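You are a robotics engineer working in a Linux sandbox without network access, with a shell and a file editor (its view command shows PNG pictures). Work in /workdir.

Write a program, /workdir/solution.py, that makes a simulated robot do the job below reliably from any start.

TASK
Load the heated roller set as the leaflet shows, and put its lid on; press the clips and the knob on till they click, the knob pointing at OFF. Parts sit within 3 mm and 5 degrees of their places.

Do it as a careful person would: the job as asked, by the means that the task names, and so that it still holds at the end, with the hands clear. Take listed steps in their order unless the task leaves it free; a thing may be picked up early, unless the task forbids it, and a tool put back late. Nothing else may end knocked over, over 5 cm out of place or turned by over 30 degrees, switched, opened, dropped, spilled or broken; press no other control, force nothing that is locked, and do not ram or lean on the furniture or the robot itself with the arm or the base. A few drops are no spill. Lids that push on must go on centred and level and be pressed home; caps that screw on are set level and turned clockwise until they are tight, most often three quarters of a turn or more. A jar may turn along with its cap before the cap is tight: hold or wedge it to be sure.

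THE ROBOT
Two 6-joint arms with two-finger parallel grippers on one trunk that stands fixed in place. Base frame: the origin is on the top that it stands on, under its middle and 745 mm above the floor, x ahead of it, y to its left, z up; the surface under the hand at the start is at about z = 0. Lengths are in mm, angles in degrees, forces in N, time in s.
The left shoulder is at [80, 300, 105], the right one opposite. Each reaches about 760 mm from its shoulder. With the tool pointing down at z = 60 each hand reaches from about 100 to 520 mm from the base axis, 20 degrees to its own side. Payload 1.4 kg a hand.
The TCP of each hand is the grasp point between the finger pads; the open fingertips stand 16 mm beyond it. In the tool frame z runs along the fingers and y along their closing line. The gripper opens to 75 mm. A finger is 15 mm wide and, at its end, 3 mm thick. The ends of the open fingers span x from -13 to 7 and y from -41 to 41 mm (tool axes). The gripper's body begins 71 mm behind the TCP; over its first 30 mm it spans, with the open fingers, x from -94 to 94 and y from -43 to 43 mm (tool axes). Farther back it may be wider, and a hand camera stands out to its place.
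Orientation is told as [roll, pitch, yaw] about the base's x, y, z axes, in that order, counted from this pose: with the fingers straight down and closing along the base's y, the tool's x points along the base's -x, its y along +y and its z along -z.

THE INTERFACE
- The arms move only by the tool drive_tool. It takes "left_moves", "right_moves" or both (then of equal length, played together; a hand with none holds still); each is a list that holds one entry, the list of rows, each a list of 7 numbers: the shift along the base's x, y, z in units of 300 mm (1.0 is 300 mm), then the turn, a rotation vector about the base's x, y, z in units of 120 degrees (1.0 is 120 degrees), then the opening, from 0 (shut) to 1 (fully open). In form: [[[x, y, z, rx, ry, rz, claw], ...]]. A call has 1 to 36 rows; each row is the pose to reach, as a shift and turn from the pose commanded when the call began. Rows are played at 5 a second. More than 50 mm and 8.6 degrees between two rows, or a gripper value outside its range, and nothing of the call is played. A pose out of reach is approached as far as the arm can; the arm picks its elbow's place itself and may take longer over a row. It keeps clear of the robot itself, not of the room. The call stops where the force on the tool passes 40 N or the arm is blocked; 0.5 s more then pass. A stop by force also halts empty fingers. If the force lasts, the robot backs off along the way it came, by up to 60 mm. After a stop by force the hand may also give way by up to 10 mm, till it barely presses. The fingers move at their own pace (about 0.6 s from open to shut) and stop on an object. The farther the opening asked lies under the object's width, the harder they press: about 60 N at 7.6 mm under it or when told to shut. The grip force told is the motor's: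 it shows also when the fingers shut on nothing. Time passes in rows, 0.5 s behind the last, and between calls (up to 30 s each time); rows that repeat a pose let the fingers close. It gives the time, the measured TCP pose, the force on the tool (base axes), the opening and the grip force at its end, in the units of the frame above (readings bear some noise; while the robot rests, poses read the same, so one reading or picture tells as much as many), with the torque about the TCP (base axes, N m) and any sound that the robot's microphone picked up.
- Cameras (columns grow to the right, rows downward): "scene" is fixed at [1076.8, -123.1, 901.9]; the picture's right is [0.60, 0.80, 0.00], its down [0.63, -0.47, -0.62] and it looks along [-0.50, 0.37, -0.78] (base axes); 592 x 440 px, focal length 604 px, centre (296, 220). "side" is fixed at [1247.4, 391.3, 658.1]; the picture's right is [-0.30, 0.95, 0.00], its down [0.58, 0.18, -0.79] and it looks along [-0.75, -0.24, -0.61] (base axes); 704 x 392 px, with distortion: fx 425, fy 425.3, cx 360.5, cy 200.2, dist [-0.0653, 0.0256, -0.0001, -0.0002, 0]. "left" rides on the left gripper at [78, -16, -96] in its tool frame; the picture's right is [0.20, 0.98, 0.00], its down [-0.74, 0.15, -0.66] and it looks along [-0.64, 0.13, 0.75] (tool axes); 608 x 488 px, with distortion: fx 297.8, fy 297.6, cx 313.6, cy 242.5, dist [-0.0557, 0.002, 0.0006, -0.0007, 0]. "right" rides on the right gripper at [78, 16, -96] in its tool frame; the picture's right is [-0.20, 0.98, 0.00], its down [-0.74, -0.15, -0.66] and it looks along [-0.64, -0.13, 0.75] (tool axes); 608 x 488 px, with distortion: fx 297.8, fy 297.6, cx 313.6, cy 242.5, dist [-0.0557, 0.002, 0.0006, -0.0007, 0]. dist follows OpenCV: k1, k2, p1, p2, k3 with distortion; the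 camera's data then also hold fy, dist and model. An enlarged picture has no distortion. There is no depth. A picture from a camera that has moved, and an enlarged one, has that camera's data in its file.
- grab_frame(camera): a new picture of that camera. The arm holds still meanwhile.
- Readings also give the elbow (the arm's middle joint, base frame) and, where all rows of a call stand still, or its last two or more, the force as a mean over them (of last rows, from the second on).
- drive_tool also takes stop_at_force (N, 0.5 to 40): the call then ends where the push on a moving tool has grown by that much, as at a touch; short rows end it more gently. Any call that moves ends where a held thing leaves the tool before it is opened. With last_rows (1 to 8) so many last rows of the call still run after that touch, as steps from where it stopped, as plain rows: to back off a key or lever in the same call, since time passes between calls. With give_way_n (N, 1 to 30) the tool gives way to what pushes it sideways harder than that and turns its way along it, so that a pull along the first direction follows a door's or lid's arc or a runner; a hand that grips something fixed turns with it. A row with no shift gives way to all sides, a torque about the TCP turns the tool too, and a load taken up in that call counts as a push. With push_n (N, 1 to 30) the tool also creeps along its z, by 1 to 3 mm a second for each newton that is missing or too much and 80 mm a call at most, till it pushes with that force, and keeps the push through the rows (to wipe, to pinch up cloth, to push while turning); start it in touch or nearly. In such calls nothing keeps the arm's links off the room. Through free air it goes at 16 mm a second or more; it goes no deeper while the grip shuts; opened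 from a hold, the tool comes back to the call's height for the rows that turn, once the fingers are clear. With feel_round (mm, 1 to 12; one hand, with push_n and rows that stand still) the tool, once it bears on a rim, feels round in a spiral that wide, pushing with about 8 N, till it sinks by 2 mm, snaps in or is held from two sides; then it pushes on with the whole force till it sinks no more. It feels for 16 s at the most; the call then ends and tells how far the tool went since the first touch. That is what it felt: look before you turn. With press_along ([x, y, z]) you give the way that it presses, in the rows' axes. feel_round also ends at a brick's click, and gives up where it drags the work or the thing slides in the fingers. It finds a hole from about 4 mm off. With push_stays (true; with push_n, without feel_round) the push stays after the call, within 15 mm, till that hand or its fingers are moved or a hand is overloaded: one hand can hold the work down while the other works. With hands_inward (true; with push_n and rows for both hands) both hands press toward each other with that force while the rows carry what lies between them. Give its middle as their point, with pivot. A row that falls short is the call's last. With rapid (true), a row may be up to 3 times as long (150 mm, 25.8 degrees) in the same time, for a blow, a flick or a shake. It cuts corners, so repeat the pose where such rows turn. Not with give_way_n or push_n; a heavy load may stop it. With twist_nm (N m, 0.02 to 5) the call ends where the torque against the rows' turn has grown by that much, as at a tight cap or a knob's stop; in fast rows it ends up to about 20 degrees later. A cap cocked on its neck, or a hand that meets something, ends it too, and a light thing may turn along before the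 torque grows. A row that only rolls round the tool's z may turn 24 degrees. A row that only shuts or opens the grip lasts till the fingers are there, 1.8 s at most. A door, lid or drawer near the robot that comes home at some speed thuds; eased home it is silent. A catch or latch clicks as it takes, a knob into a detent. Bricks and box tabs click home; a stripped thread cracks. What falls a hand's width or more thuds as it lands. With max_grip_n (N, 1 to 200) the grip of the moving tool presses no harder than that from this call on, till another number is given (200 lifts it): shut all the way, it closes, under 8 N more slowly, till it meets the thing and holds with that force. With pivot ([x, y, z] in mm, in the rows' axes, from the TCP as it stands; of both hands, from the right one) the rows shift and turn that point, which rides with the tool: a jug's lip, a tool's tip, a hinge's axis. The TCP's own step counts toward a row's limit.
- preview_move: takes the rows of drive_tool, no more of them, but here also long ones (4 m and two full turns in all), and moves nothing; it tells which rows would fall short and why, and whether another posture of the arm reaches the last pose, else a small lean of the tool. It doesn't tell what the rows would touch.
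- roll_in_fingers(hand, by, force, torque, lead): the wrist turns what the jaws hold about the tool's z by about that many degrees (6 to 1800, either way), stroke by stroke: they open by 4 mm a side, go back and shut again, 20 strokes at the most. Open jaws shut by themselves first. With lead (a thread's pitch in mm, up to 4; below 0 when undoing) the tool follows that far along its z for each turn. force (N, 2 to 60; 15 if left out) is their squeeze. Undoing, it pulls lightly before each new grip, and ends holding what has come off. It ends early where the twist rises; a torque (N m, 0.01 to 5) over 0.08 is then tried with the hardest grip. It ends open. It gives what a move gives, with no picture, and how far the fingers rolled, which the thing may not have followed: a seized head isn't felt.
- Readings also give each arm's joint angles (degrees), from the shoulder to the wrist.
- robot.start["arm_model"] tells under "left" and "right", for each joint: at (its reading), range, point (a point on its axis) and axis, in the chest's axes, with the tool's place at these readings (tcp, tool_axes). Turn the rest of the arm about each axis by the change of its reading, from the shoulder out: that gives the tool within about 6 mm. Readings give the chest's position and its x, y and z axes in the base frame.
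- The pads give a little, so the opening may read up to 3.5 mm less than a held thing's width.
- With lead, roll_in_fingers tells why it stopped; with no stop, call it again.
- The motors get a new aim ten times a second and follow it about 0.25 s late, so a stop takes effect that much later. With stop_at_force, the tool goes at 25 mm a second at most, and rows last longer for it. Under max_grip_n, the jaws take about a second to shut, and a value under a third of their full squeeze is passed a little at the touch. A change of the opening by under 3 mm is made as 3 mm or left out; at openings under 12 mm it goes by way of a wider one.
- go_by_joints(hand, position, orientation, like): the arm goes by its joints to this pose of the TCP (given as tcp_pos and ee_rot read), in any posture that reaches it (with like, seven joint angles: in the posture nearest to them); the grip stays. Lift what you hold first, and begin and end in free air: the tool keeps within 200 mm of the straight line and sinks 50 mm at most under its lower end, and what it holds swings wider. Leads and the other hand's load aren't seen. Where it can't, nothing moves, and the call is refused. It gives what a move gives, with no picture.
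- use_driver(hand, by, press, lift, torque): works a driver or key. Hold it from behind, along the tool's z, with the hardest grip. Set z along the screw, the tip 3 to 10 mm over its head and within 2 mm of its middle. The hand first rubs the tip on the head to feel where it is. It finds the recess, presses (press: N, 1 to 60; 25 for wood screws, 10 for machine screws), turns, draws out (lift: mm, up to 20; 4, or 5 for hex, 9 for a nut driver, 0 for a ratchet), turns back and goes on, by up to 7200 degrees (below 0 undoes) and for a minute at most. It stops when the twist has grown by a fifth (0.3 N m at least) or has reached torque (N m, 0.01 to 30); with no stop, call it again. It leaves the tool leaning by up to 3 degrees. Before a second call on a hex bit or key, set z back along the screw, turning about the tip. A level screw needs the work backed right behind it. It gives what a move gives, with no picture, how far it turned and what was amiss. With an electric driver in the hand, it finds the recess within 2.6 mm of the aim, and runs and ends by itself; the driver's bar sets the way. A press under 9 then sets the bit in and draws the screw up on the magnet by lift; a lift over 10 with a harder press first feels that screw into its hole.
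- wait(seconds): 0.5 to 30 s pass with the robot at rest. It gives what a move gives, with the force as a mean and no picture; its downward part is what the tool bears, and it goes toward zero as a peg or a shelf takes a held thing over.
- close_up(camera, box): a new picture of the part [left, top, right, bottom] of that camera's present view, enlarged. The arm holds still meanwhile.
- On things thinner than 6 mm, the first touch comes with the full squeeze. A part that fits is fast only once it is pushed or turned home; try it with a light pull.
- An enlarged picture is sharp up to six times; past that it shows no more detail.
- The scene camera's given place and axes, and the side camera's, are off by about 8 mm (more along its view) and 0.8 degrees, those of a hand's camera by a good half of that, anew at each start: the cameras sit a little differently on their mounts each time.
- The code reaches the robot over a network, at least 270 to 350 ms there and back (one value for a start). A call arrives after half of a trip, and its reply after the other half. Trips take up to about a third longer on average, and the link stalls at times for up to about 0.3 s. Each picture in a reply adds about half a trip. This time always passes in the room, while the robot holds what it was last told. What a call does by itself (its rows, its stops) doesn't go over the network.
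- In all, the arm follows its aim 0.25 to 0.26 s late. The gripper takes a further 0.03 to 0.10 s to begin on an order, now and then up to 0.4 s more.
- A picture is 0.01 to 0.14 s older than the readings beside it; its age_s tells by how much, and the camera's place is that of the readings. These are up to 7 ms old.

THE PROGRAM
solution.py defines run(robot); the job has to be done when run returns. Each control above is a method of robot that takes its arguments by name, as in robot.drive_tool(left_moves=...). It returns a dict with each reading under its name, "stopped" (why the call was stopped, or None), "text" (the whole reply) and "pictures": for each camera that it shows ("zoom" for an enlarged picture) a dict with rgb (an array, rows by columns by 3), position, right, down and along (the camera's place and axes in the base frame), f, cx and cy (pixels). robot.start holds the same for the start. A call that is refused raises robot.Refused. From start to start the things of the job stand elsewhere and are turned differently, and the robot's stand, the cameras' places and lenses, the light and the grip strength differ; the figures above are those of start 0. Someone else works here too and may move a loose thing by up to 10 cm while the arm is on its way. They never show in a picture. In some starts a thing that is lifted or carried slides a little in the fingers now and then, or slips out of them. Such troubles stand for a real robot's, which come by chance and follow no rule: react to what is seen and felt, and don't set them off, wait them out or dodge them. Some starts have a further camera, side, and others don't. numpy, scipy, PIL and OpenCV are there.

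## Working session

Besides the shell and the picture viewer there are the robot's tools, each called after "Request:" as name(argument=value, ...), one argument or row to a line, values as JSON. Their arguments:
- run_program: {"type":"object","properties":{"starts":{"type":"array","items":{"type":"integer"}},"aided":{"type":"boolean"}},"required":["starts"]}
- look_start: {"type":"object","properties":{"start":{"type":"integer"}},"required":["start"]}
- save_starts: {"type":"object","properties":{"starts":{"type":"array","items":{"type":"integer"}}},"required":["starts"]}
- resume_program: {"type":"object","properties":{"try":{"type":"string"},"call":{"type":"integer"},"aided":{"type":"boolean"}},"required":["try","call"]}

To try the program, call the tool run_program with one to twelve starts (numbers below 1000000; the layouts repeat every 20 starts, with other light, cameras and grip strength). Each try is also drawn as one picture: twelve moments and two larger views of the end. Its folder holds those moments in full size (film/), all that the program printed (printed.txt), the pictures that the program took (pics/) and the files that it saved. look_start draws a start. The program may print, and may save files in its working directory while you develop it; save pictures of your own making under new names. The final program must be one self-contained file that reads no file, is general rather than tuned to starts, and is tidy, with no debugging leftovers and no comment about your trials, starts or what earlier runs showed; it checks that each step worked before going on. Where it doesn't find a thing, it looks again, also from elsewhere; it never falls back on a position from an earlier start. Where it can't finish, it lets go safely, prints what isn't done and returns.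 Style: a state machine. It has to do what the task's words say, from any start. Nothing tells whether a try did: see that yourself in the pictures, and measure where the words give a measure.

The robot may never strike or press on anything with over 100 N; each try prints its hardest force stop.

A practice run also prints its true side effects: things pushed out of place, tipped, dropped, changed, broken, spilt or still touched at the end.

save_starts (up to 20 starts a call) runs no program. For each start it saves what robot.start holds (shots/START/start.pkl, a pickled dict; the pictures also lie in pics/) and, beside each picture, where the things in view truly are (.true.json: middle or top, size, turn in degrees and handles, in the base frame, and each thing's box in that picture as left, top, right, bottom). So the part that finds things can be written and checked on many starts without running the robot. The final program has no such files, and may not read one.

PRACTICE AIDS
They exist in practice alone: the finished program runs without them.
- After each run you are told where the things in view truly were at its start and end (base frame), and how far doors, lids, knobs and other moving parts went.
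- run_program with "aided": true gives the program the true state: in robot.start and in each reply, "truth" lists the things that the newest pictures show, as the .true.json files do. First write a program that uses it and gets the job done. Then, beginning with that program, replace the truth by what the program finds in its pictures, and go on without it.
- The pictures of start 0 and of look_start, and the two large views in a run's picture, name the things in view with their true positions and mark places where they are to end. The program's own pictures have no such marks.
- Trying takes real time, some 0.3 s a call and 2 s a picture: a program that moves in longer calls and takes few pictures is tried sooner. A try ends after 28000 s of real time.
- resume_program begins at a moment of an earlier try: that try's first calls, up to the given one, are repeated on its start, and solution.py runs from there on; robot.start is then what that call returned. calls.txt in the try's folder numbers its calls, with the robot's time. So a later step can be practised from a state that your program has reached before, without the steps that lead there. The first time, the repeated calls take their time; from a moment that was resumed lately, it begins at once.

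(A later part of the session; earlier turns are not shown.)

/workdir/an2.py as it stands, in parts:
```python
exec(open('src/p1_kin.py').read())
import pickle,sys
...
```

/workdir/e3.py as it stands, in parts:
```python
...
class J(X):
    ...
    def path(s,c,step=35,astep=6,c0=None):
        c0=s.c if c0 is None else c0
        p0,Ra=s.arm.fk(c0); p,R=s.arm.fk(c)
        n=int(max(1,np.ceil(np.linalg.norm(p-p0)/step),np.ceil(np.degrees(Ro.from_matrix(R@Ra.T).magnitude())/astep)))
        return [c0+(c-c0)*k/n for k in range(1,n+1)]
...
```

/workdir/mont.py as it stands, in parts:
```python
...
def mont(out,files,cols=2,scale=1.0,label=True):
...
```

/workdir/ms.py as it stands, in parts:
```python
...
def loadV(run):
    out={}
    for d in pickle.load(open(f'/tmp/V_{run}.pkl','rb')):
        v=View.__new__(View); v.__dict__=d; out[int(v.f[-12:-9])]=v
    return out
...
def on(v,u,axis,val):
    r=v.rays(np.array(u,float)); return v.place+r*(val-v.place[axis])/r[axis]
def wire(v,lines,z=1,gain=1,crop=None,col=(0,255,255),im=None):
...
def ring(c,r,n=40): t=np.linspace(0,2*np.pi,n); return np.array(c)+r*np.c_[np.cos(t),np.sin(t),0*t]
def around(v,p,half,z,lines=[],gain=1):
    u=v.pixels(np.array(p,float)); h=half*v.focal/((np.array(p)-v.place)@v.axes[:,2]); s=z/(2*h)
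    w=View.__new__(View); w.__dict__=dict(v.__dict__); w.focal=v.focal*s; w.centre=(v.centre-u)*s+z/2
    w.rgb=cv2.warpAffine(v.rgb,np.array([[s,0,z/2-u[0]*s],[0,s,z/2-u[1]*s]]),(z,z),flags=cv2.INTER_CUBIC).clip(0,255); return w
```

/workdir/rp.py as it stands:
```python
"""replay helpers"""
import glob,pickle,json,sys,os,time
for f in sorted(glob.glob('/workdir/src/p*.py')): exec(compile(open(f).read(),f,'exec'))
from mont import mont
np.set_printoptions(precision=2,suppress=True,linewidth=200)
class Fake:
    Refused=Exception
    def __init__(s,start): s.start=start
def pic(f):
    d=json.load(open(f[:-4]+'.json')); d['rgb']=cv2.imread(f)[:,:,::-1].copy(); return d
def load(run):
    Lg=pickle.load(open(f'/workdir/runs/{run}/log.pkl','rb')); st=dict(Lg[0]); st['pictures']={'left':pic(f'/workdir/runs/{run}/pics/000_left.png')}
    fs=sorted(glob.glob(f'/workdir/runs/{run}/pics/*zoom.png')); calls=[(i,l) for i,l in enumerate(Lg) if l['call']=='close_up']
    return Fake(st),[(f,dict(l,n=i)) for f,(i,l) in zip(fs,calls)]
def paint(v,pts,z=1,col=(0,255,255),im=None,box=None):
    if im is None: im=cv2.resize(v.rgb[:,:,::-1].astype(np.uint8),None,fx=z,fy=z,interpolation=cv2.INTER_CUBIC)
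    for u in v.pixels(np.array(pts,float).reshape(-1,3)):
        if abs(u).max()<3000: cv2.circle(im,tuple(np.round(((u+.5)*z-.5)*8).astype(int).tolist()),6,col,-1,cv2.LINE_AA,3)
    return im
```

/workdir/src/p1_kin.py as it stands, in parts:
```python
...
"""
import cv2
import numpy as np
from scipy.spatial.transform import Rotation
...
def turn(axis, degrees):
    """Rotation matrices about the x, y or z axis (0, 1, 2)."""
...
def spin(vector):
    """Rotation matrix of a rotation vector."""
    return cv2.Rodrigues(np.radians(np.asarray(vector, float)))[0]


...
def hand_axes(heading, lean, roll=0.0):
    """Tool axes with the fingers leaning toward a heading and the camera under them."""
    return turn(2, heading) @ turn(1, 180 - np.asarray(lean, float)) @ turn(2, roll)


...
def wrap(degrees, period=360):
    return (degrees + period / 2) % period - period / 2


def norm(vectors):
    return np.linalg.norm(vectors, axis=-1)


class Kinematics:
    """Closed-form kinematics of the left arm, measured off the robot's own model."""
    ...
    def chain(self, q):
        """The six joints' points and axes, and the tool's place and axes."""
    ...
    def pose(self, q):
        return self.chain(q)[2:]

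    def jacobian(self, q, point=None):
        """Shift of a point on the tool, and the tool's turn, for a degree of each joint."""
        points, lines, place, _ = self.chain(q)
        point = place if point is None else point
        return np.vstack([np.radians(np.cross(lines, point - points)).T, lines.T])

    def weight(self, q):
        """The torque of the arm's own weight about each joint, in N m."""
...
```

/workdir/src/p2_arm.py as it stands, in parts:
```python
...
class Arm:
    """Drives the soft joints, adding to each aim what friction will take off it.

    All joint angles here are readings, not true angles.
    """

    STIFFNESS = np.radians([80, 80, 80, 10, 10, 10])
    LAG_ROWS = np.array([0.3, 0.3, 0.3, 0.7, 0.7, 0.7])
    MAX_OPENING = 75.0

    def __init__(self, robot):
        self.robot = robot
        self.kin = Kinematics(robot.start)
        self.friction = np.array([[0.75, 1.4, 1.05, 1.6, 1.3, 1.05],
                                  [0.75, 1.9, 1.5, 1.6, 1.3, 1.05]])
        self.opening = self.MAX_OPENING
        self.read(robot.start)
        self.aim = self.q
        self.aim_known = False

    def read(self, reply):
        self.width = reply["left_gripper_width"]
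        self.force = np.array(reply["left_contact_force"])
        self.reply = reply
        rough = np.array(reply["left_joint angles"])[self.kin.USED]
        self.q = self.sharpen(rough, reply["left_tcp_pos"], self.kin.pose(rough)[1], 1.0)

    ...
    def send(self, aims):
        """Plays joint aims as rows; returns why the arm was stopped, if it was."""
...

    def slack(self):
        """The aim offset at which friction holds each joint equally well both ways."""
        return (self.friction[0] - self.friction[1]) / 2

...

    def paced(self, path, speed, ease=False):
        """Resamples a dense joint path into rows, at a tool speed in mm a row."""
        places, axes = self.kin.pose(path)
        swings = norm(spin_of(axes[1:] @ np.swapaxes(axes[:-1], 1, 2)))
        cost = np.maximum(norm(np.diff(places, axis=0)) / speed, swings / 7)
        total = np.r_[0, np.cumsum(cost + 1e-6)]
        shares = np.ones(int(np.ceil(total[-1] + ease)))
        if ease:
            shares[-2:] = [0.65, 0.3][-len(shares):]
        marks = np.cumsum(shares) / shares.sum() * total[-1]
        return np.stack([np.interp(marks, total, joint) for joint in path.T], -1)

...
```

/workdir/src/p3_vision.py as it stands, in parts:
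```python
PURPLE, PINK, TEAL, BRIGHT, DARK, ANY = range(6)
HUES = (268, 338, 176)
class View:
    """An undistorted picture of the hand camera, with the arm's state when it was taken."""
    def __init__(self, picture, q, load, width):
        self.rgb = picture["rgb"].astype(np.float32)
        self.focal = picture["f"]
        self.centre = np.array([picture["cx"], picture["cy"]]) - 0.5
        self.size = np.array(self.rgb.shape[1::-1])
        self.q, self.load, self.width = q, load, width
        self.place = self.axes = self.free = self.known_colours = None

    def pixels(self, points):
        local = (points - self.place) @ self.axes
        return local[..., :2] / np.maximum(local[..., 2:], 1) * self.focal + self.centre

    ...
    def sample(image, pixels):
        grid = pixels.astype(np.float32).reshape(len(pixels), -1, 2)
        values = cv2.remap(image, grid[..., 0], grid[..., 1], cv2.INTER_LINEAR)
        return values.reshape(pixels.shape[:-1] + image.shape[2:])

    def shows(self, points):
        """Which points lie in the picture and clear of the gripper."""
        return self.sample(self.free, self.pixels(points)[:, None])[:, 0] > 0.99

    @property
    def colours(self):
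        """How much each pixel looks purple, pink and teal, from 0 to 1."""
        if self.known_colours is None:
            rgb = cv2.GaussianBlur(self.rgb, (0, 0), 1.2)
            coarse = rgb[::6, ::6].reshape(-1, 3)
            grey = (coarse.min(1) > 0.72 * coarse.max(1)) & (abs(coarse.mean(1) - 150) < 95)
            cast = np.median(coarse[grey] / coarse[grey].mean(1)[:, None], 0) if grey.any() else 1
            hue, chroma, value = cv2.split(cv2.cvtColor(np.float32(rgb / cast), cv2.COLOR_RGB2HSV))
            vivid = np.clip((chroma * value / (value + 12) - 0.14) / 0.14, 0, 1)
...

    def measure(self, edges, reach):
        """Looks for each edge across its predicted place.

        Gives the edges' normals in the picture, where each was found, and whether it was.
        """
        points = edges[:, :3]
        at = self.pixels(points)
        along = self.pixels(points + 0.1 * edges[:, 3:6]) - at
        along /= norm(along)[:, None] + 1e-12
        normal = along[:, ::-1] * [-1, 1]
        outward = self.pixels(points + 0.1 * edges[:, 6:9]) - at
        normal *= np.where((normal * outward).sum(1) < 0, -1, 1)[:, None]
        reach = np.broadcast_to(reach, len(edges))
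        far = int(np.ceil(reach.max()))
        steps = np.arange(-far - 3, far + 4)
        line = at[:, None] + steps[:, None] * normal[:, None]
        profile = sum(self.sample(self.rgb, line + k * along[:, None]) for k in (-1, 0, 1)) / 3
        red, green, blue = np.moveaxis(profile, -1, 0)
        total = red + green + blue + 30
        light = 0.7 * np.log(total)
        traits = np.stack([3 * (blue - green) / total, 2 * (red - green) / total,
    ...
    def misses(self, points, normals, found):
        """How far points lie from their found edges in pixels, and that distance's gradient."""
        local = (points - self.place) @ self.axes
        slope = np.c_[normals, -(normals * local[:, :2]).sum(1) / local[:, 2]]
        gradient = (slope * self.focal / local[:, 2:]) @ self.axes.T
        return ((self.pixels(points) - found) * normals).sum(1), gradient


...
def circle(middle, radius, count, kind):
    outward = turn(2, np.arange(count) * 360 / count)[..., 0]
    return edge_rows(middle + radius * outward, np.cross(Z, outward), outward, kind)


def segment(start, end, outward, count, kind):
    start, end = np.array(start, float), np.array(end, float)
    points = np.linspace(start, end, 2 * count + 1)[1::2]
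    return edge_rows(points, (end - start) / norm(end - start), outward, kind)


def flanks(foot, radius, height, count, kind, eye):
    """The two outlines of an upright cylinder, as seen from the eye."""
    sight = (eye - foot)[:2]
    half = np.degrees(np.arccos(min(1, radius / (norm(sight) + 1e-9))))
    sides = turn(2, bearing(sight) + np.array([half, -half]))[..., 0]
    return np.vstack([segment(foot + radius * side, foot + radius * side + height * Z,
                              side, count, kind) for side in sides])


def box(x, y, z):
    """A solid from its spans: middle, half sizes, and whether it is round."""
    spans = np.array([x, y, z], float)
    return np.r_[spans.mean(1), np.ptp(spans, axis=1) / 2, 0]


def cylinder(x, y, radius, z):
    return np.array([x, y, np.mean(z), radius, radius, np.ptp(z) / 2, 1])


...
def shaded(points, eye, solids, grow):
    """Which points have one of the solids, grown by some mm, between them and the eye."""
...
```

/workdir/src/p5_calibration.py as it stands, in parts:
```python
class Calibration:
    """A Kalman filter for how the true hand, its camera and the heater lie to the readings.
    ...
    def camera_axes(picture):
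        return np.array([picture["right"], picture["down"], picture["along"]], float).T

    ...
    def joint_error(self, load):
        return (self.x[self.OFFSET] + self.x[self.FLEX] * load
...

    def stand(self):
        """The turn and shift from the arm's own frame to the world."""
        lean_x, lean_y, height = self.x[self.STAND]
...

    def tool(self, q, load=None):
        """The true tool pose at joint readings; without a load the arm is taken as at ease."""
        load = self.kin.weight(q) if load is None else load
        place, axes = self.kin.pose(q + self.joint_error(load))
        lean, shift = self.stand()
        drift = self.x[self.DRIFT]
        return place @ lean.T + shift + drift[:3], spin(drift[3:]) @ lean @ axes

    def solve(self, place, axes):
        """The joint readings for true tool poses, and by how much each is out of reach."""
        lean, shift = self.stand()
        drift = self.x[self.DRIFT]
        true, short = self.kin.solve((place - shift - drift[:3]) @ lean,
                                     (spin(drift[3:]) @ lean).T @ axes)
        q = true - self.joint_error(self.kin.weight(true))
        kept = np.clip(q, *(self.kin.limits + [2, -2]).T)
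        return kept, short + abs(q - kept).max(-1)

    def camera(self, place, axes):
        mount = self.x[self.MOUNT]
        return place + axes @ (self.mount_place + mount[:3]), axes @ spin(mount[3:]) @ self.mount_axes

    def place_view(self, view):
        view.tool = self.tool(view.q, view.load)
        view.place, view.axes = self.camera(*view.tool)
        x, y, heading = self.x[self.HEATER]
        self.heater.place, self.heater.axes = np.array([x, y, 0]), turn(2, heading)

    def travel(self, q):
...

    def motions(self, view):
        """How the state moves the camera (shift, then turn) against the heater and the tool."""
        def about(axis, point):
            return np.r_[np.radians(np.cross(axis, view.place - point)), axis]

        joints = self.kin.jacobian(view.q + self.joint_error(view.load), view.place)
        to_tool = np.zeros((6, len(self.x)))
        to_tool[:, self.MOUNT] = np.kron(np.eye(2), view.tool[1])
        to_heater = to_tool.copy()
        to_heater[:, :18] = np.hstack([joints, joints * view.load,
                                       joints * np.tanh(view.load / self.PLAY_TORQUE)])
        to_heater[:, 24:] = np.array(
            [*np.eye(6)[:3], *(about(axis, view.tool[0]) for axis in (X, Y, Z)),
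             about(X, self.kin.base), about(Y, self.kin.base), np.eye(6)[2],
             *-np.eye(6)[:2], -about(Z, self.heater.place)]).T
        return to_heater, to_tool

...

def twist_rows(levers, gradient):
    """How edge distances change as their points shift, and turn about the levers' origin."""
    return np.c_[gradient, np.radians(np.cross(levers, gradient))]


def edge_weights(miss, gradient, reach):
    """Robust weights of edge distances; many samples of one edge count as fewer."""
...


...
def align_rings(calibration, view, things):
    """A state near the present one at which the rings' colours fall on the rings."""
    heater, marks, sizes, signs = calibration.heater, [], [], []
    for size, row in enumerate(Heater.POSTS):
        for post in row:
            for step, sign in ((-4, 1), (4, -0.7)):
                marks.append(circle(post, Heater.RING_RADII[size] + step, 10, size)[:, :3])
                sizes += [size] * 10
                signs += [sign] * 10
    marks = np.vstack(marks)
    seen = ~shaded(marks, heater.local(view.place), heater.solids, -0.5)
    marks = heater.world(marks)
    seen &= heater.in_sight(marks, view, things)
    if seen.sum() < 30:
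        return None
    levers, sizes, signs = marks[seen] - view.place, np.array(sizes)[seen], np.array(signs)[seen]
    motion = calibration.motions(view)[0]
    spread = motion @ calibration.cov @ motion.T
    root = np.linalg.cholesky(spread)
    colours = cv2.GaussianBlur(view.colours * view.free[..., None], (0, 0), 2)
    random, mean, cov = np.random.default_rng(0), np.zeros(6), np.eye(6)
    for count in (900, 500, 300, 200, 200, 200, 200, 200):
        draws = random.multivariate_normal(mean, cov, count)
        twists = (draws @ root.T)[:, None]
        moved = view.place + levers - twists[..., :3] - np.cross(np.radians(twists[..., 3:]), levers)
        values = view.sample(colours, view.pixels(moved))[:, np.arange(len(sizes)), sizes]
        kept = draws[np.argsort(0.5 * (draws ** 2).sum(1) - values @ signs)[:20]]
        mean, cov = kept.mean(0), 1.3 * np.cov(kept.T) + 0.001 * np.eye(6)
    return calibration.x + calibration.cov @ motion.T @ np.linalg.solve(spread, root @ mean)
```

View /workdir/v/a.png

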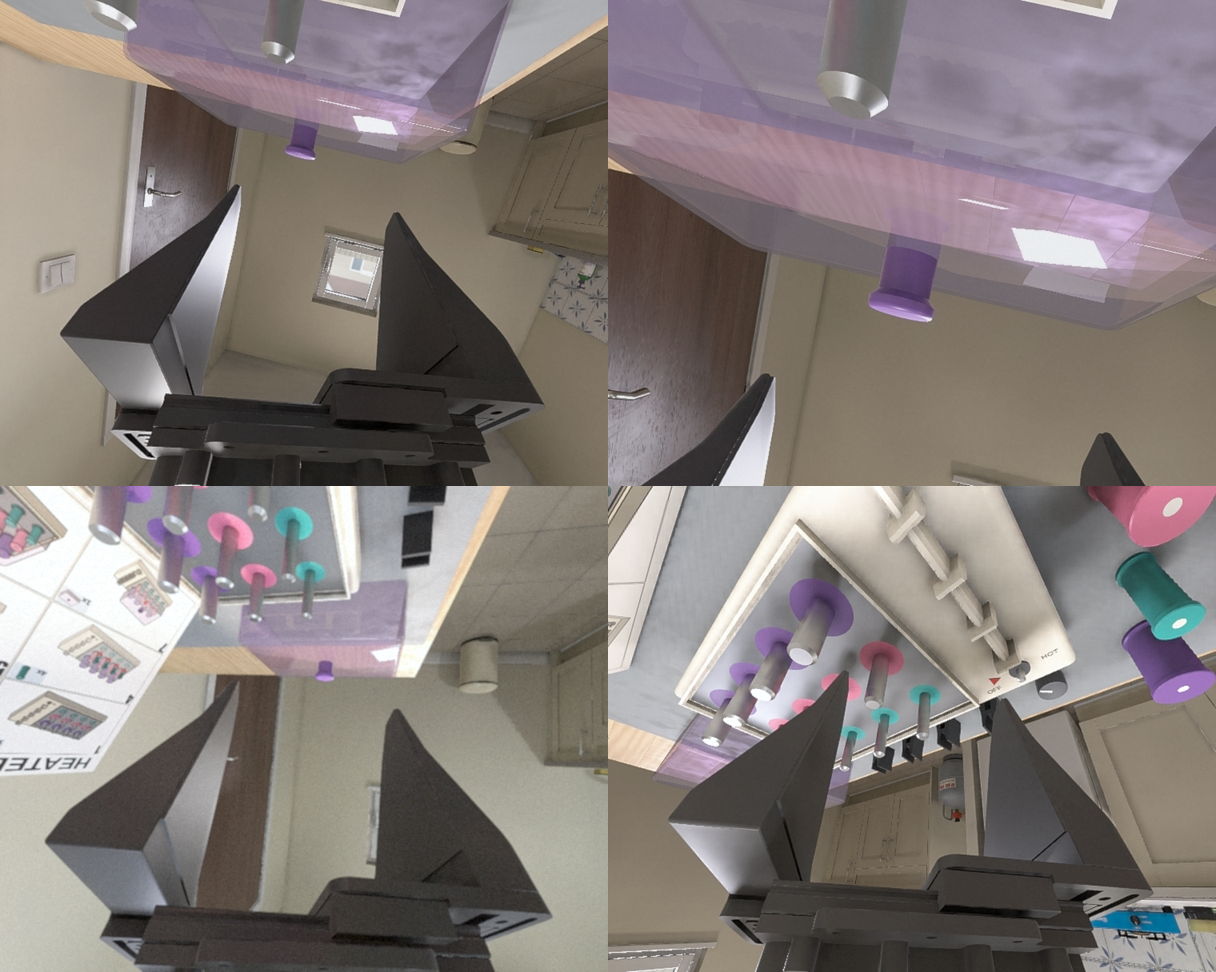

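```bash
cd /workdir && cat > /tmp/m1.py <<'EOF'
import sys; sys.path.insert(0,'/workdir')
from ms import *
V=loadV('014_start19'); W=loadV('014_start14')
ims=[]
p=on(V[17],(1179-608,622-486),2,71); print(p); r=10.5
ims.append(wire(around(V[17],p-[0,0,28],32,500),[ring(p,r),ring(p-[0,0,4],r),ring(p-[0,0,62],r),ring(p-[0,0,58],r),ring(p,3)],gain=1.3))
ims.append(wire(around(V[17],p-[0,0,28],32,500),[],gain=1.3))
p=on(V[17],(1182-608,688-486),2,71); print(p); r=16.5
ims.append(wire(around(V[17],p-[0,0,28],40,500),[ring(p,r),ring(p-[0,0,62],r),ring(p,3)],gain=1.3))
p=np.array([-125,145.5,27]); d=turn(2,-35)@X; n=np.cross(Z,d)
ims.append(wire(around(V[36],p-[0,0,8],20,500),[ring(p,13),ring(p-[0,0,18],13),[p+2*d+n,p+13*d+n,p+13*d-n,p+2*d-n,p+2*d+n]],gain=1.6))
ims.append(wire(around(V[25],p-[0,0,2],20,500),[ring(p,13),ring(p-[0,0,18],13),[p+2*d+n,p+13*d+n,p+13*d-n,p+2*d-n,p+2*d+n]],gain=1.6))
p=np.array([275,40,105.]); p=on(V[49],(901-608,305),2,105); print(p)
ims.append(wire(around(V[49],p-[0,0,10],25,500),[ring(p,11),ring(p-[0,0,4],11),ring(p-[0,0,22],8.5)],gain=1.2))
mont('v/a.png',ims,3)
EOF
python3 /tmp/m1.py; grep -h -o '{"name": "[a-z ]*knob[^}]*}' shots/*/pics/*.true.json | sort | uniq | head -30
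```

```text
[-204.94   72.89   71.  ]
[-204.53  138.81   71.  ]
[241.92  44.82 105.  ]
```

View /workdir/v/a.png

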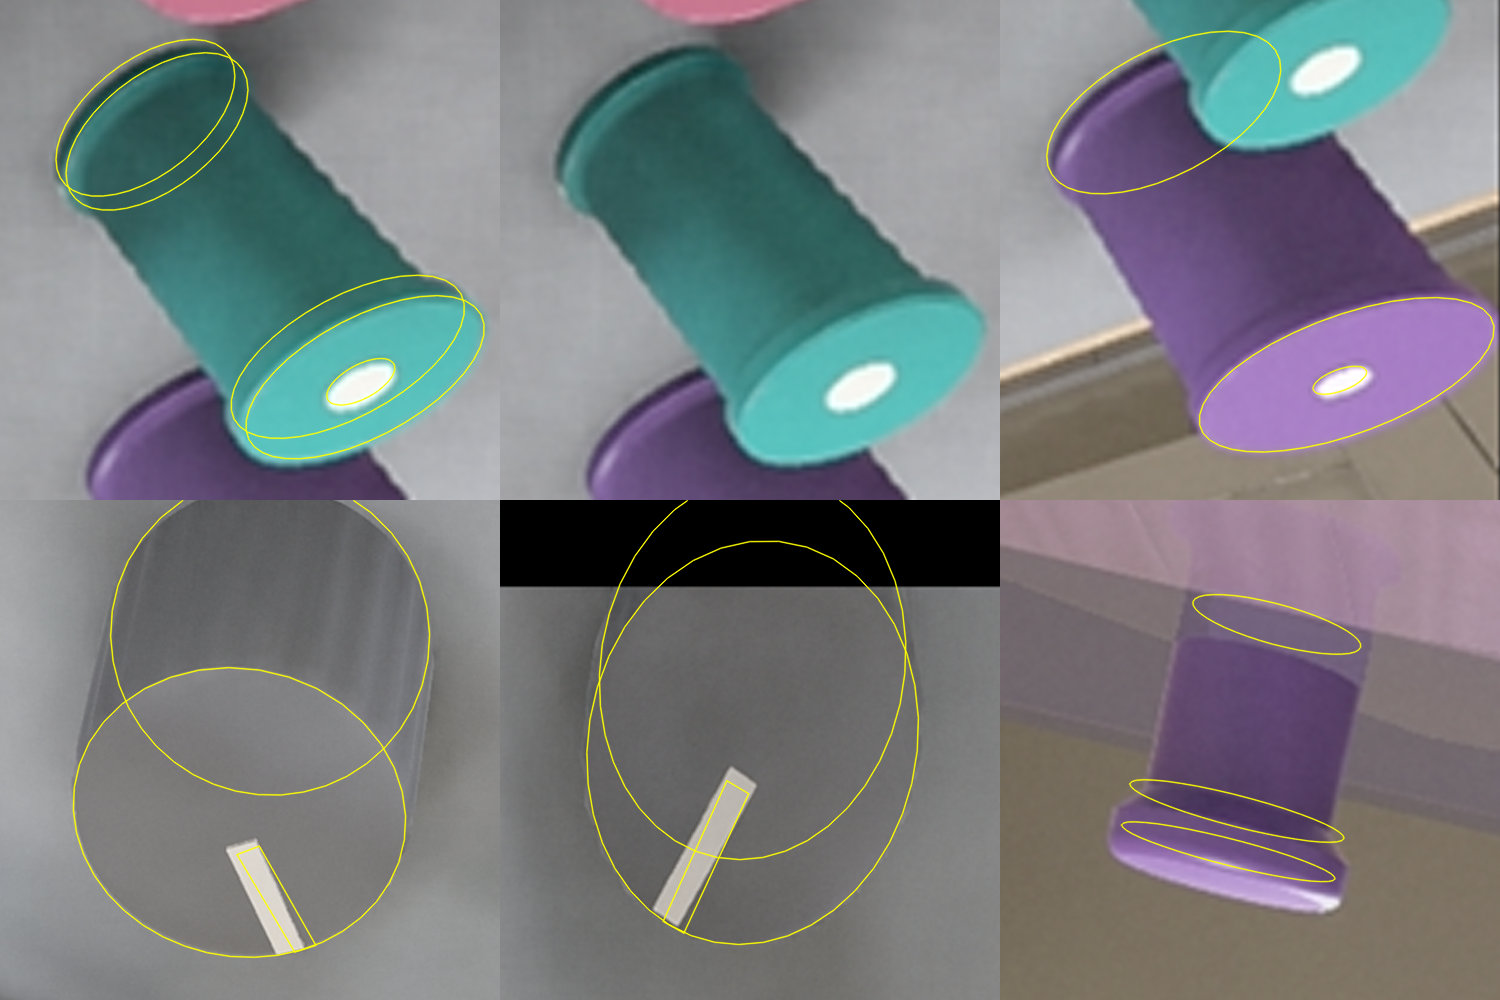

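```bash
cd /workdir && python3 - <<'EOF'
import pickle
Lg=pickle.load(open('runs/014_start14/log.pkl','rb'))
print(Lg[2].keys()); print(Lg[2]['text']); print(Lg[1]['text'][:600]); print([k for k in Lg[0]]); print(Lg[0].get('truth',[None])[0])
import glob
for r in glob.glob('runs/*/log.pkl'):
    for l in pickle.load(open(r,'rb')):
        if isinstance(l,dict):
            for k in l:
                if 'sound' in k or 'hear' in k or 'micro' in k: print(r,k,l[k])
EOF
grep -il "sound\|thud\|click" runs/*/*.txt | head; python3 - <<'EOF'
import sys; sys.path.insert(0,'/workdir')
from ms import *
st=pickle.load(open('/workdir/shots/0/start.pkl','rb')); p=st['pictures']['scene']; v=View(p,0,0,0); v.place=np.array(p['position']); v.axes=Calibration.camera_axes(p)
for u in [(35,153),(8,135),(62,135),(0,205),(100,272),(228,415)]: print(u,on(v,u,2,5))
K=Kinematics(st); print(K.limits,K.links,K.tool,K.bend)
for lean in (-20,-10,0,10,20):
    print(lean,[(r,max([z for z in range(20,400,10) if K.solve(np.array([60+r,300,z*1.]),hand_axes(0,lean))[1]<.5] or [0])) for r in (120,160,200,250,300,350,400,450)])
EOF
```

```text
dict_keys(['stopped', 'text', 'time', 'left_tcp_pos', 'left_ee_rot', 'left_contact_force', 'left_moment', 'left_gripper_width', 'left_finger_force', 'left_joint angles', 'left_elbow', 'right_tcp_pos', 'right_ee_rot', 'right_contact_force', 'right_moment', 'right_gripper_width', 'right_finger_force', 'right_joint angles', 'right_elbow', "left joints allow a turn about the tool's z of", 'chest position', 'chest axes', 'truth', 'call', 'args', 'aim0', 'q0', 'opening', 'width'])
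time: 3.7
left_tcp_pos: [470.1, 169.9, 169.9]
left_ee_rot: [0.1, -19.7, -14.8]
left_contact_force: [5.4, -2.4, 4.3]
left_moment: [0.0, 0.09, 0.03]
left_gripper_width: 75.0
left_finger_force: 0.0
left_joint angles: [17.7, 29.6, 0.0, 56.5, 74.3, 91.1, 2.8]
left_elbow: [203.0, 254.0, 334.1]
right_tcp_pos: [399.6, -292.8, 122.5]
right_ee_rot: [1.2, 0.4, -0.5]
right_contact_force: [0.1, 0.3, -0.4]
right_moment: [-0.01, 0.0, -0.01]
right_gripper_width: 75.0
right_finger_force: 0.0
right_joint angles: [0.5, 25.5, 0.0, 73.9, 81.0, 88.8, 1.0]
right_elbow: [194.2, -298.9, 343.0]
left joints allow a turn about the tool's z of: [120.0, -120.0]
chest position: [0.0, 0.1, 105.1]
chest axes: [[1.0, 0.0, 0.0], [0.0, 1.0, 0.0], [0.0, 0.0, 1.0]]
time: 1.1
left_tcp_pos: [396.0, 278.7, 165.8]
left_ee_rot: [-1.0, -19.1, -0.8]
left_contact_force: [4.9, 0.6, 5.2]
left_moment: [-0.08, 0.12, -0.12]
left_gripper_width: 75.0
left_finger_force: 0.1
left_joint angles: [3.2, 6.6, 0.0, 88.1, 66.2, 89.8, 2.3]
left_elbow: [110.0, 296.9, 367.0]
right_tcp_pos: [399.6, -292.8, 122.5]
right_ee_rot: [1.2, 0.4, -0.5]
right_contact_force: [0.4, 0.3, -0.1]
right_moment: [0.01, 0.02, 0.02]
right_gripper_width: 75.0
right_finger_force: 0.1
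right_joint angles: [0.5, 25.5, 0.0, 73.9, 81.0, 88.8, 1.0]
right_elbow: [194.2, -298.9, 343.0]
chest position: [0.0, 0.1
['stopped', 'text', 'time', 'left_tcp_pos', 'left_ee_rot', 'left_contact_force', 'left_moment', 'left_gripper_width', 'left_finger_force', 'left_joint angles', 'left_elbow', 'right_tcp_pos', 'right_ee_rot', 'right_contact_force', 'right_moment', 'right_gripper_width', 'right_finger_force', 'right_joint angles', 'right_elbow', 'chest position', 'chest axes', 'truth', 'arm_model', 'call']
{'name': 'roller heater', 'centre': [550.0, 142.0, 53.0], 'size': [310.0, 190.0, 87.0], 'yaw': 180.0, 'tilt': 0, 'foot_top_z': [9.0, 96.0]}
(35, 153) [ 35.66 -22.75   5.  ]
(8, 135) [-50.9  -48.34   5.  ]
(62, 135) [18.22 44.2   5.  ]
(0, 205) [ 131.13 -131.18    5.  ]
(100, 272) [390.28 -43.81   5.  ]
(228, 415) [744.15  -1.82   5.  ]
[[-148.    173.  ]
 [ -88.    118.  ]
 [  17.77  175.  ]
 [ -88.     88.  ]
 [   2.    178.  ]
 [-118.    118.  ]] [263.99 252.28  74.01] [ 44.07  -0.05 166.3 ] -13.772690694358516
-20 [(120, 120), (160, 120), (200, 110), (250, 100), (300, 70), (350, 20), (400, 0), (450, 0)]
-10 [(120, 140), (160, 140), (200, 140), (250, 140), (300, 120), (350, 90), (400, 40), (450, 0)]
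0 [(120, 160), (160, 170), (200, 180), (250, 180), (300, 170), (350, 140), (400, 110), (450, 50)]
10 [(120, 180), (160, 200), (200, 210), (250, 220), (300, 210), (350, 200), (400, 170), (450, 130)]
20 [(120, 210), (160, 230), (200, 250), (250, 260), (300, 260), (350, 250), (400, 230), (450, 190)]
```

```bash
cd /workdir && python3 - <<'EOF'
import re
s=open('src/p2_arm.py').read()
s=s.replace('''    LAG_ROWS = np.array([0.3, 0.3, 0.3, 0.7, 0.7, 0.7])
''','''    FRICTION = np.array([[0.6, 0.25, 0.05, 1.0, 1.1, 0.8], [0.6, 0.75, 0.5, 1.0, 1.1, 0.8]])
    FRICTION_PER_LOAD = np.array([0, 0.13, 0.15, 0.2, 0.2, 0.2])
    SCATTER = np.array([0.07, 0.2, 0.35, 0.25, 0.12, 0.13])
    LAG_ROWS = np.array([0.3, 0.3, 0.3, 0.7, 0.7, 0.7])
''')
s=s.replace('''        self.friction = np.array([[0.75, 1.4, 1.05, 1.6, 1.3, 1.05],
                                  [0.75, 1.9, 1.5, 1.6, 1.3, 1.05]])
        self.opening = self.MAX_OPENING
''','''        self.friction, self.lessons = self.FRICTION.copy(), np.zeros((2, 6))
        self.opening, self.payload = self.MAX_OPENING, 0.0
        self.clicked = False
''')
s=s.replace('''        self.reply = reply
''','''        self.reply = reply
        self.clicked |= "click" in reply["text"].lower()
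''')
a=s.index('    def slack(self):'); b=s.index('    def paced(')
s=s[:a]+'''    def load(self):
        """The torque that the arm's weight and the motors leave on each joint's friction."""
        return self.kin.weight(self.q) - self.STIFFNESS * (self.aim - self.q)

    def offsets(self, q, ways, push):
        """What to add to the aim for joints to slide their ways (0: to rest) and to push."""
        grown = self.FRICTION_PER_LOAD * abs(self.kin.weight(q))
        rising, falling = self.friction[0] + grown, self.friction[1] + grown
        points, lines, place, _ = self.kin.chain(q)
        torque = np.cross(lines, place[..., None, :] - points) @ (push + self.payload * Z) / 1000
        return (rising - falling) / 2 + ways * (rising + falling) / 2 + torque / self.STIFFNESS

    def follow(self, path, push=0 * Z, learn=False):
        """Follows joint angles, one row each, and comes to rest with the joints unstrained."""
        path = np.vstack([self.q, path])
        steps = np.diff(path, axis=0)
        way, run, ways = np.zeros(6), np.zeros(6), []
        for step in steps:
            run = np.where(step * run > 0, run + step, step)
            way = np.where(abs(run) > 0.05, np.sign(run), way)
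            ways.append(way)
        leads = self.LAG_ROWS * (steps[1:] + steps[:-1]) / 2
        rows = np.vstack([path[0], path[1:-1] + leads, [path[-1]] * 4])
        ways = np.array([ways[0], *ways, way, way, 0 * way])
        stopped = self.send(rows + self.offsets(rows, ways, push))
        if learn and not stopped:
            joints = np.flatnonzero(abs(run) > 1)
            slid = (way[joints] < 0).astype(int), joints
            self.lessons[slid] += 1
            short = np.clip((path[-1] - self.q) * way, -0.6, 0.6)[joints]
            self.friction[slid] += short / np.minimum(self.lessons[slid] + 2, 10)
        return stopped

'''+s[b:]
open('src/p2_arm.py','w').write(s)

s=open('src/p3_vision.py').read()
s=s.replace('''        self.place = self.axes = self.free = self.known_colours = None
''','''        self.place = self.axes = self.tool = self.free = None
''')
a=s.index('    @property\n    def colours'); b=s.index('    def measure(')
s=s[:a]+'''    def mask(self, outlines):
        """Marks the picture as free but for its margin and some convex bodies."""
        self.free = np.zeros(self.rgb.shape[:2], np.float32)
        self.free[5:-5, 5:-5] = 1
        for corners in outlines:
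            hull = cv2.convexHull(np.int32(self.pixels(corners)))
            cv2.fillConvexPoly(self.free, hull, 0)
            cv2.polylines(self.free, [hull], True, 0, 7)

    @cached_property
    def colours(self):
        """How much each pixel looks purple, pink and teal, from 0 to 1."""
        rgb = cv2.GaussianBlur(self.rgb, (0, 0), 1.2)
        coarse = rgb[::6, ::6].reshape(-1, 3)
        grey = (coarse.min(1) > 0.72 * coarse.max(1)) & (abs(coarse.mean(1) - 150) < 95)
        cast = np.median(coarse[grey] / coarse[grey].mean(1)[:, None], 0) if grey.any() else 1
        hue, chroma, value = cv2.split(cv2.cvtColor(np.float32(rgb / cast), cv2.COLOR_RGB2HSV))
        vivid = np.clip((chroma * value / (value + 12) - 0.14) / 0.14, 0, 1)
        return np.dstack([vivid * np.clip((32 - abs(wrap(hue - middle))) / 12, 0, 1)
                          for middle in HUES])

    @cached_property
    def traits(self):
        """One picture for each kind of edge, higher on the edge's inner side."""
        light = 2 * np.log(cv2.GaussianBlur(self.rgb.max(2), (0, 0), 0.8) + 10)
        return [*cv2.split(self.colours), light, -light]

    def normals(self, edges):
        """The edges' outward normals in the picture."""
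        at = self.pixels(edges[:, :3])
        along, outward = (self.pixels(edges[:, :3] + 0.1 * edges[:, k:k + 3]) - at for k in (3, 6))
        normal = along[:, ::-1] * [-1, 1] / (norm(along)[:, None] + 1e-12)
        return normal * np.where((normal * outward).sum(1) < 0, -1, 1)[:, None]

    def votes(self, edges, shifts, gap):
        """How well the edges show when moved by each shift, judged a gap to either side."""
        edges = edges[edges[:, 9] != ANY]
        at = self.pixels(edges[:, :3] + shifts[:, None])
        depth = max((edges[:, :3].mean(0) - self.place) @ self.axes[:, 2], 40)
        across = self.normals(edges) * max(1.5, gap * self.focal / depth)
        drop = np.zeros(at.shape[:2])
        for kind in np.unique(edges[:, 9]).astype(int):
            these = edges[:, 9] == kind
            drop[:, these] = (self.sample(self.traits[kind], at[:, these] - across[these])
                              - self.sample(self.traits[kind], at[:, these] + across[these]))
        return (np.clip(drop, -0.5, 1) * self.sample(self.free, at)).mean(1)

'''+s[b:]
s=s.replace('''        points = edges[:, :3]
        at = self.pixels(points)
        along = self.pixels(points + 0.1 * edges[:, 3:6]) - at
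        along /= norm(along)[:, None] + 1e-12
        normal = along[:, ::-1] * [-1, 1]
        outward = self.pixels(points + 0.1 * edges[:, 6:9]) - at
        normal *= np.where((normal * outward).sum(1) < 0, -1, 1)[:, None]
''','''        at, normal = self.pixels(edges[:, :3]), self.normals(edges)
        along = normal[:, ::-1] * [-1, 1]
''')
s=s.replace('''def flanks(''','''def rim(middle, radius, count, kind, eye, facing):
    """The part of a cylinder's top (facing 1) or bottom (-1) rim that outlines it."""
    edges = circle(middle, radius, count, kind)
    side_seen = ((eye - edges[:, :3]) * edges[:, 6:9]).sum(1) > 0
    edges[:, 8] = facing
    return edges[side_seen != ((eye[2] - middle[2]) * facing > 0)]


def prism(profile, half, spacing, kind, eye):
    """The outline of an anticlockwise profile in x and z, drawn out along y."""
    corners = np.insert(np.array(profile, float), 1, 0, axis=1)
    sides = np.roll(corners, -1, axis=0) - corners
    normals = np.cross(Y, sides) / norm(sides)[:, None]
    seen = ((eye - corners) * normals).sum(1) > 0
    edges = []
    for i, (corner, side, normal) in enumerate(zip(corners, sides, normals)):
        if seen[i] != seen[i - 1]:
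            edges.append(segment(corner - half * Y, corner + half * Y, normal + normals[i - 1],
                                 int(2 * half / spacing), kind))
        for end in (-1, 1):
            if side[2] and seen[i] != (eye[1] * end > half):
                start = corner + end * half * Y
                edges.append(segment(start, start + side, normal + end * Y,
                                     int(norm(side) / spacing), kind))
    return np.vstack(edges)


def flanks(''')
open('src/p3_vision.py','w').write(s)
s=open('src/p1_kin.py').read()
s=s.replace('import cv2\n','from functools import cached_property\nfrom itertools import product\n\nimport cv2\n')
open('src/p1_kin.py','w').write(s)
EOF
cat > src/p4_things.py <<'EOF'


MAT = 9.0


class Pose:
    """A place and axes, or a batch of them."""

    def __init__(self, place=0 * Z, axes=np.eye(3)):
        self.place, self.axes = np.array(place, float), np.array(axes, float)

    def local(self, points):
        return (points - self.place) @ self.axes

    def world(self, points):
        return self.place + (self.axes @ np.asarray(points, float)[..., None])[..., 0]

    def __matmul__(self, other):
        return Pose(self.world(other.place), self.axes @ other.axes)

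    def __add__(self, shift):
        return Pose(self.place + shift, self.axes)

    def inverse(self):
        return Pose(-self.place @ self.axes, self.axes.T)

    def move_to(self, pose):
        self.place, self.axes = pose.place.copy(), pose.axes.copy()


class Thing(Pose):
    """A rigid thing: its pose, its solids and the edges by which it is seen."""

    def __init__(self, solids):
        super().__init__()
        self.solids = np.array(solids)
        self.carrier = self.hold = None

    def edges(self, eye):
        """The edges seen from an eye, all in the thing's own axes."""
        raise NotImplementedError

    def attach(self, carrier):
        """From now on the thing moves with the carrier, or with nothing."""
        self.carrier, self.hold = carrier, carrier and carrier.inverse() @ self

    def world_edges(self, view):
        edges = self.edges(self.local(view.place))
        edges[:, :9] = (edges[:, :9].reshape(-1, 3, 3) @ self.axes.T).reshape(-1, 9)
        edges[:, :3] += self.place
        return edges

    def seen_edges(self, view, things):
        edges = self.world_edges(view)
        return edges[self.in_sight(edges[:, :3], view, things)]

    def in_sight(self, points, view, things):
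        seen = view.shows(points)
        for other in things:
            if other is not self and seen.any():
                seen[seen] = ~shaded(other.local(points[seen]), other.local(view.place),
                                     other.solids, 0.8)
        return seen

    def distances(self, points):
        return distances(self.local(points), self.solids)

    @cached_property
    def bounds(self):
        """The lowest and the highest corner of a box round the solids."""
        middles, halves = self.solids[:, :3], self.solids[:, 3:6]
        return np.array([(middles - halves).min(0), (middles + halves).max(0)])

    @cached_property
    def skin(self):
        """Points spread over the solids' surfaces."""
        points = []
        for solid in self.solids:
            counts = np.clip(solid[3:6] // 6 + 2, 3, 9).astype(int)
            grid = np.array(list(product(*(np.linspace(-1, 1, count) for count in counts))))
            grid = grid[abs(grid).max(1) == 1]
            if solid[6]:
                grid[:, :2] /= np.maximum(norm(grid[:, :2]), 1)[:, None]
            points.append(solid[:3] + grid * solid[3:6])
        return np.vstack(points)


class Heater(Thing):
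    """Its origin is on the table under its middle; x runs from the rail to the far posts."""

    DECK, POST_TOP = 51.2, 96.0
    POSTS = np.array([[[-40 + 52 * i, 52 * (size - 1), 51.2] for i in range(4)]
                      for size in range(3)])
    POST_RADII, RING_RADII = (8, 6.5, 5), (19.9, 17, 13.9)
    SLOTS = np.array([[-118, y, 51.2] for y in (-72, -38, -4, 30)])
    SPINDLE = np.array([-118, 72, 51.4])

    def __init__(self):
        super().__init__(
            [box((-155, 155), (-95, 95), (MAT, 51)), cylinder(*self.SPINDLE[:2], 3, (51, 63)),
             box((-120.5, -115.5), (-89, 47), (51, 69))]
            + [box((-126, -110), (y - 3.5, y + 3.5), (51, 72)) for y in range(-89, 48, 34)]
            + [box((x - 1.5, x + 1.5), (-87, 87), (51, 56)) for x in (-71, 147)]
            + [box((-72, 148), (y - 1.5, y + 1.5), (51, 56)) for y in (-85, 85)]
            + [cylinder(x, y, self.POST_RADII[size], (51, self.POST_TOP - 1))
               for size in range(3) for x, y, _ in self.POSTS[size]])

    def edges(self, eye):
        edges = [circle(self.SPINDLE, 8.3, 16, DARK)]
        for size, row in enumerate(self.POSTS):
            radius = self.POST_RADII[size]
            for post in row:
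                edges += [circle(post, self.RING_RADII[size], 24, size),
                          flanks(post + 8 * Z, radius, 33, 4, ANY, eye)]
        edges = np.vstack(edges)
        return edges[~shaded(edges[:, :3], eye, self.solids, -0.5)]


class Part(Thing):
    """A loose thing that goes on the heater; its origin is the middle of its foot."""

    SYMMETRY = 360
    RESTING = np.array([5, 5, 1, 0.4, 0.4, 10])

    def fit(self, view, things, spread=RESTING, frame=np.eye(3), reach=5.0):
        """Moves the part to where its edges show, if they do.

        The spread tells how far it may be off along and about the frame's axes.
        Gives the share of the edges in sight that fit, and the share that is in sight.
        """
        before, middle = Pose(self.place, self.axes), self.world(self.bounds.mean(0))
        basis = np.kron(np.eye(2), frame) * spread
        scale = view.focal / max((middle - view.place) @ view.axes[:, 2], 40)
        state, fitting, in_sight = np.zeros(6), 0, 0
        for limit in np.maximum(reach * scale * np.array([1, 0.5, 0.25, 0]), 2.5):
            edges = self.world_edges(view)
            seen = self.in_sight(edges[:, :3], view, things)
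            fitting, in_sight = 0, seen.mean()
            if seen.sum() < 12:
                break
            normals, found, strong = view.measure(edges[seen], limit)
            if strong.sum() < 8:
                break
            own_points = self.local(edges[seen][strong, :3])
            for _ in range(3):
                points = self.world(own_points)
                miss, gradient = view.misses(points, normals[strong], found[strong])
                rows = twist_rows(points - middle, gradient) @ basis
                weighted = rows.T * edge_weights(miss, gradient, limit)
                state = np.linalg.solve(np.eye(6) + weighted @ rows,
                                        weighted @ (rows @ state - miss))
                shift, swing = np.split(basis @ state, 2)
                self.place = middle + shift + spin(swing) @ (before.place - middle)
                self.axes = spin(swing) @ before.axes
            fitting = (abs(miss) < 0.7 + 0.4 * norm(gradient)).sum() / seen.sum()
        if fitting < 0.55 or state @ state > 25:
            self.move_to(before)
            return min(fitting, 0.5), in_sight
        return fitting, in_sight

    def hunt(self, view, middle, half, cell, step):
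        """Sets the part on its best-showing pose in a square of places; gives its score."""
        span = np.arange(-half, half + 0.01, cell)
        shifts = np.array(list(product(span, span, [0])))
        best = (-1, None)
        for heading in range(0, self.SYMMETRY, step):
            self.move_to(Pose(middle, turn(2, heading)))
            scores = view.votes(self.world_edges(view), shifts, 0.8 * cell)
            if scores.max() > best[0]:
                best = (scores.max(), self + shifts[scores.argmax()])
        self.move_to(best[1])
        return best[0]


class Roller(Part):
    SYMMETRY = 10
    HEIGHT = 62.0

    def __init__(self, size):
        self.size, self.radius = size, 16.5 - 3 * size
        self.name = ("large", "medium", "small")[size] + " roller"
        super().__init__([cylinder(0, 0, self.radius, (0, self.HEIGHT))])

    def edges(self, eye):
        top = self.HEIGHT * Z
        edges = [rim(top, self.radius, 24, self.size, eye, 1),
                 rim(0 * Z, self.radius, 24, self.size, eye, -1),
                 flanks(9 * Z, self.radius - 1.2, 42, 9, self.size, eye)]
        if eye[2] - self.HEIGHT > 0.35 * norm(eye[:2]):
            edges.append(circle(top, 3.1, 8, BRIGHT))
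        return np.vstack(edges)


class Clip(Part):
    """Its jaws face each other along x; the slot between them runs along y."""

    name = "clip"
    SYMMETRY = 180
    PROFILE = [(10.4, 0), (10.4, 9), (8.5, 17), (8.25, 36),
               (-8.25, 36), (-8.5, 17), (-10.4, 9), (-10.4, 0)]

    def __init__(self):
        super().__init__([box((-10, 10), (-12, 12), (0, 14)), box((-8.4, 8.4), (-12, 12), (14, 36))])

    def edges(self, eye):
        return prism(self.PROFILE, 12, 2.5, DARK, eye)


class Knob(Part):
    """Its pointer lies along x."""

    name = "knob"
    HEIGHT, RADIUS = 18.0, 13.2

    def __init__(self):
        super().__init__([cylinder(0, 0, self.RADIUS, (0, self.HEIGHT))])

    def edges(self, eye):
        top = self.HEIGHT * Z
        return np.vstack(
            [rim(top, self.RADIUS, 28, DARK, eye, 1), rim(0 * Z, self.RADIUS, 28, DARK, eye, -1),
             flanks(Z, self.RADIUS, 16, 4, DARK, eye),
             segment(top + [1.3, -1, 0], top + [1.3, 1, 0], -X, 2, BRIGHT)]
            + [segment(top + [2, 1.2 * side, 0], top + [12, 1.2 * side, 0], side * Y, 8, BRIGHT)
               for side in (-1, 1)])
EOF
python3 - <<'EOF'
s=open('/workdir/src/p5_calibration.py').read()
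s=s.replace('''        place, axes = self.kin.pose(q + self.joint_error(load))
        lean, shift = self.stand()
        drift = self.x[self.DRIFT]
        return place @ lean.T + shift + drift[:3], spin(drift[3:]) @ lean @ axes

    def solve(self, place, axes):''','''        place, axes = self.kin.pose(q + self.joint_error(load))
        lean, shift = self.stand()
        drift = self.x[self.DRIFT]
        return Pose(place @ lean.T + shift + drift[:3], spin(drift[3:]) @ lean @ axes)

    def solve(self, pose):''')
s=s.replace('''        true, short = self.kin.solve((place - shift - drift[:3]) @ lean,
                                     (spin(drift[3:]) @ lean).T @ axes)''','''        true, short = self.kin.solve((pose.place - shift - drift[:3]) @ lean,
                                     (spin(drift[3:]) @ lean).T @ pose.axes)''')
a=s.index('    def camera(self'); b=s.index('        x, y, heading = self.x[self.HEATER]')
s=s[:a]+'''    def place_view(self, view):
        view.tool = self.tool(view.q, view.load)
        mount = self.x[self.MOUNT]
        view.place = view.tool.world(self.mount_place + mount[:3])
        view.axes = view.tool.axes @ spin(mount[3:]) @ self.mount_axes
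'''+s[b:]
a=s.index('    def motions(self'); b=s.index('def twist_rows')
s=s[:a]+'''    def motion(self, view):
        """How the state moves the camera against the heater: its shift, then its turn."""
        def about(axis, point):
            return np.r_[np.radians(np.cross(axis, view.place - point)), axis]

        joints = self.kin.jacobian(view.q + self.joint_error(view.load), view.place)
        rest = [*np.eye(6)[:3], *(about(axis, view.tool.place) for axis in (X, Y, Z)),
                about(X, self.kin.base), about(Y, self.kin.base), np.eye(6)[2],
                *-np.eye(6)[:2], -about(Z, self.heater.place)]
        return np.hstack([joints, joints * view.load, joints * np.tanh(view.load / self.PLAY_TORQUE),
                          np.kron(np.eye(2), view.tool.axes), np.transpose(rest)])

    def update(self, view, things, start=None, widest=12):
        """Fits the state to the heater's edges; tells whether they fit."""
        before, doubt = self.x.copy(), np.linalg.inv(self.cov)
        self.x = before.copy() if start is None else start.copy()
        self.place_view(view)
        cov, fitting = self.cov, 0
        for limit in (widest, 6, 3, 2):
            edges = self.heater.seen_edges(view, things)
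            edges = edges[(edges[:, 9] != ANY) | (limit < 4)]
            if len(edges) < 20:
                break
            normals, found, strong = view.measure(edges, limit)
            if strong.sum() < 15:
                break
            own_points = self.heater.local(edges[strong, :3])
            for _ in range(3):
                points = self.heater.world(own_points)
                miss, gradient = view.misses(points, normals[strong], found[strong])
                rows = -twist_rows(points - view.place, gradient) @ self.motion(view)
                weighted = rows.T * edge_weights(miss, gradient, limit)
                cov = np.linalg.inv(doubt + weighted @ rows)
                self.x = before + cov @ weighted @ (rows @ (self.x - before) - miss)
                self.place_view(view)
            fitting = (abs(miss) < 1 + 0.2 * norm(gradient)).sum() / len(edges) * (limit == 2)
        change = self.x - before
        view.report = (len(edges), round(fitting, 2), round(change @ doubt @ change, 1))
        if fitting < 0.5 or change @ doubt @ change > 40:
            self.x = before
            self.place_view(view)
            return False
        self.cov = cov
        return True


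'''+s[b:]
s=s.replace("calibration.motions(view)[0]","calibration.motion(view)")
open('/workdir/src/p5_calibration.py','w').write(s)
EOF
```

```text
(no output)
```

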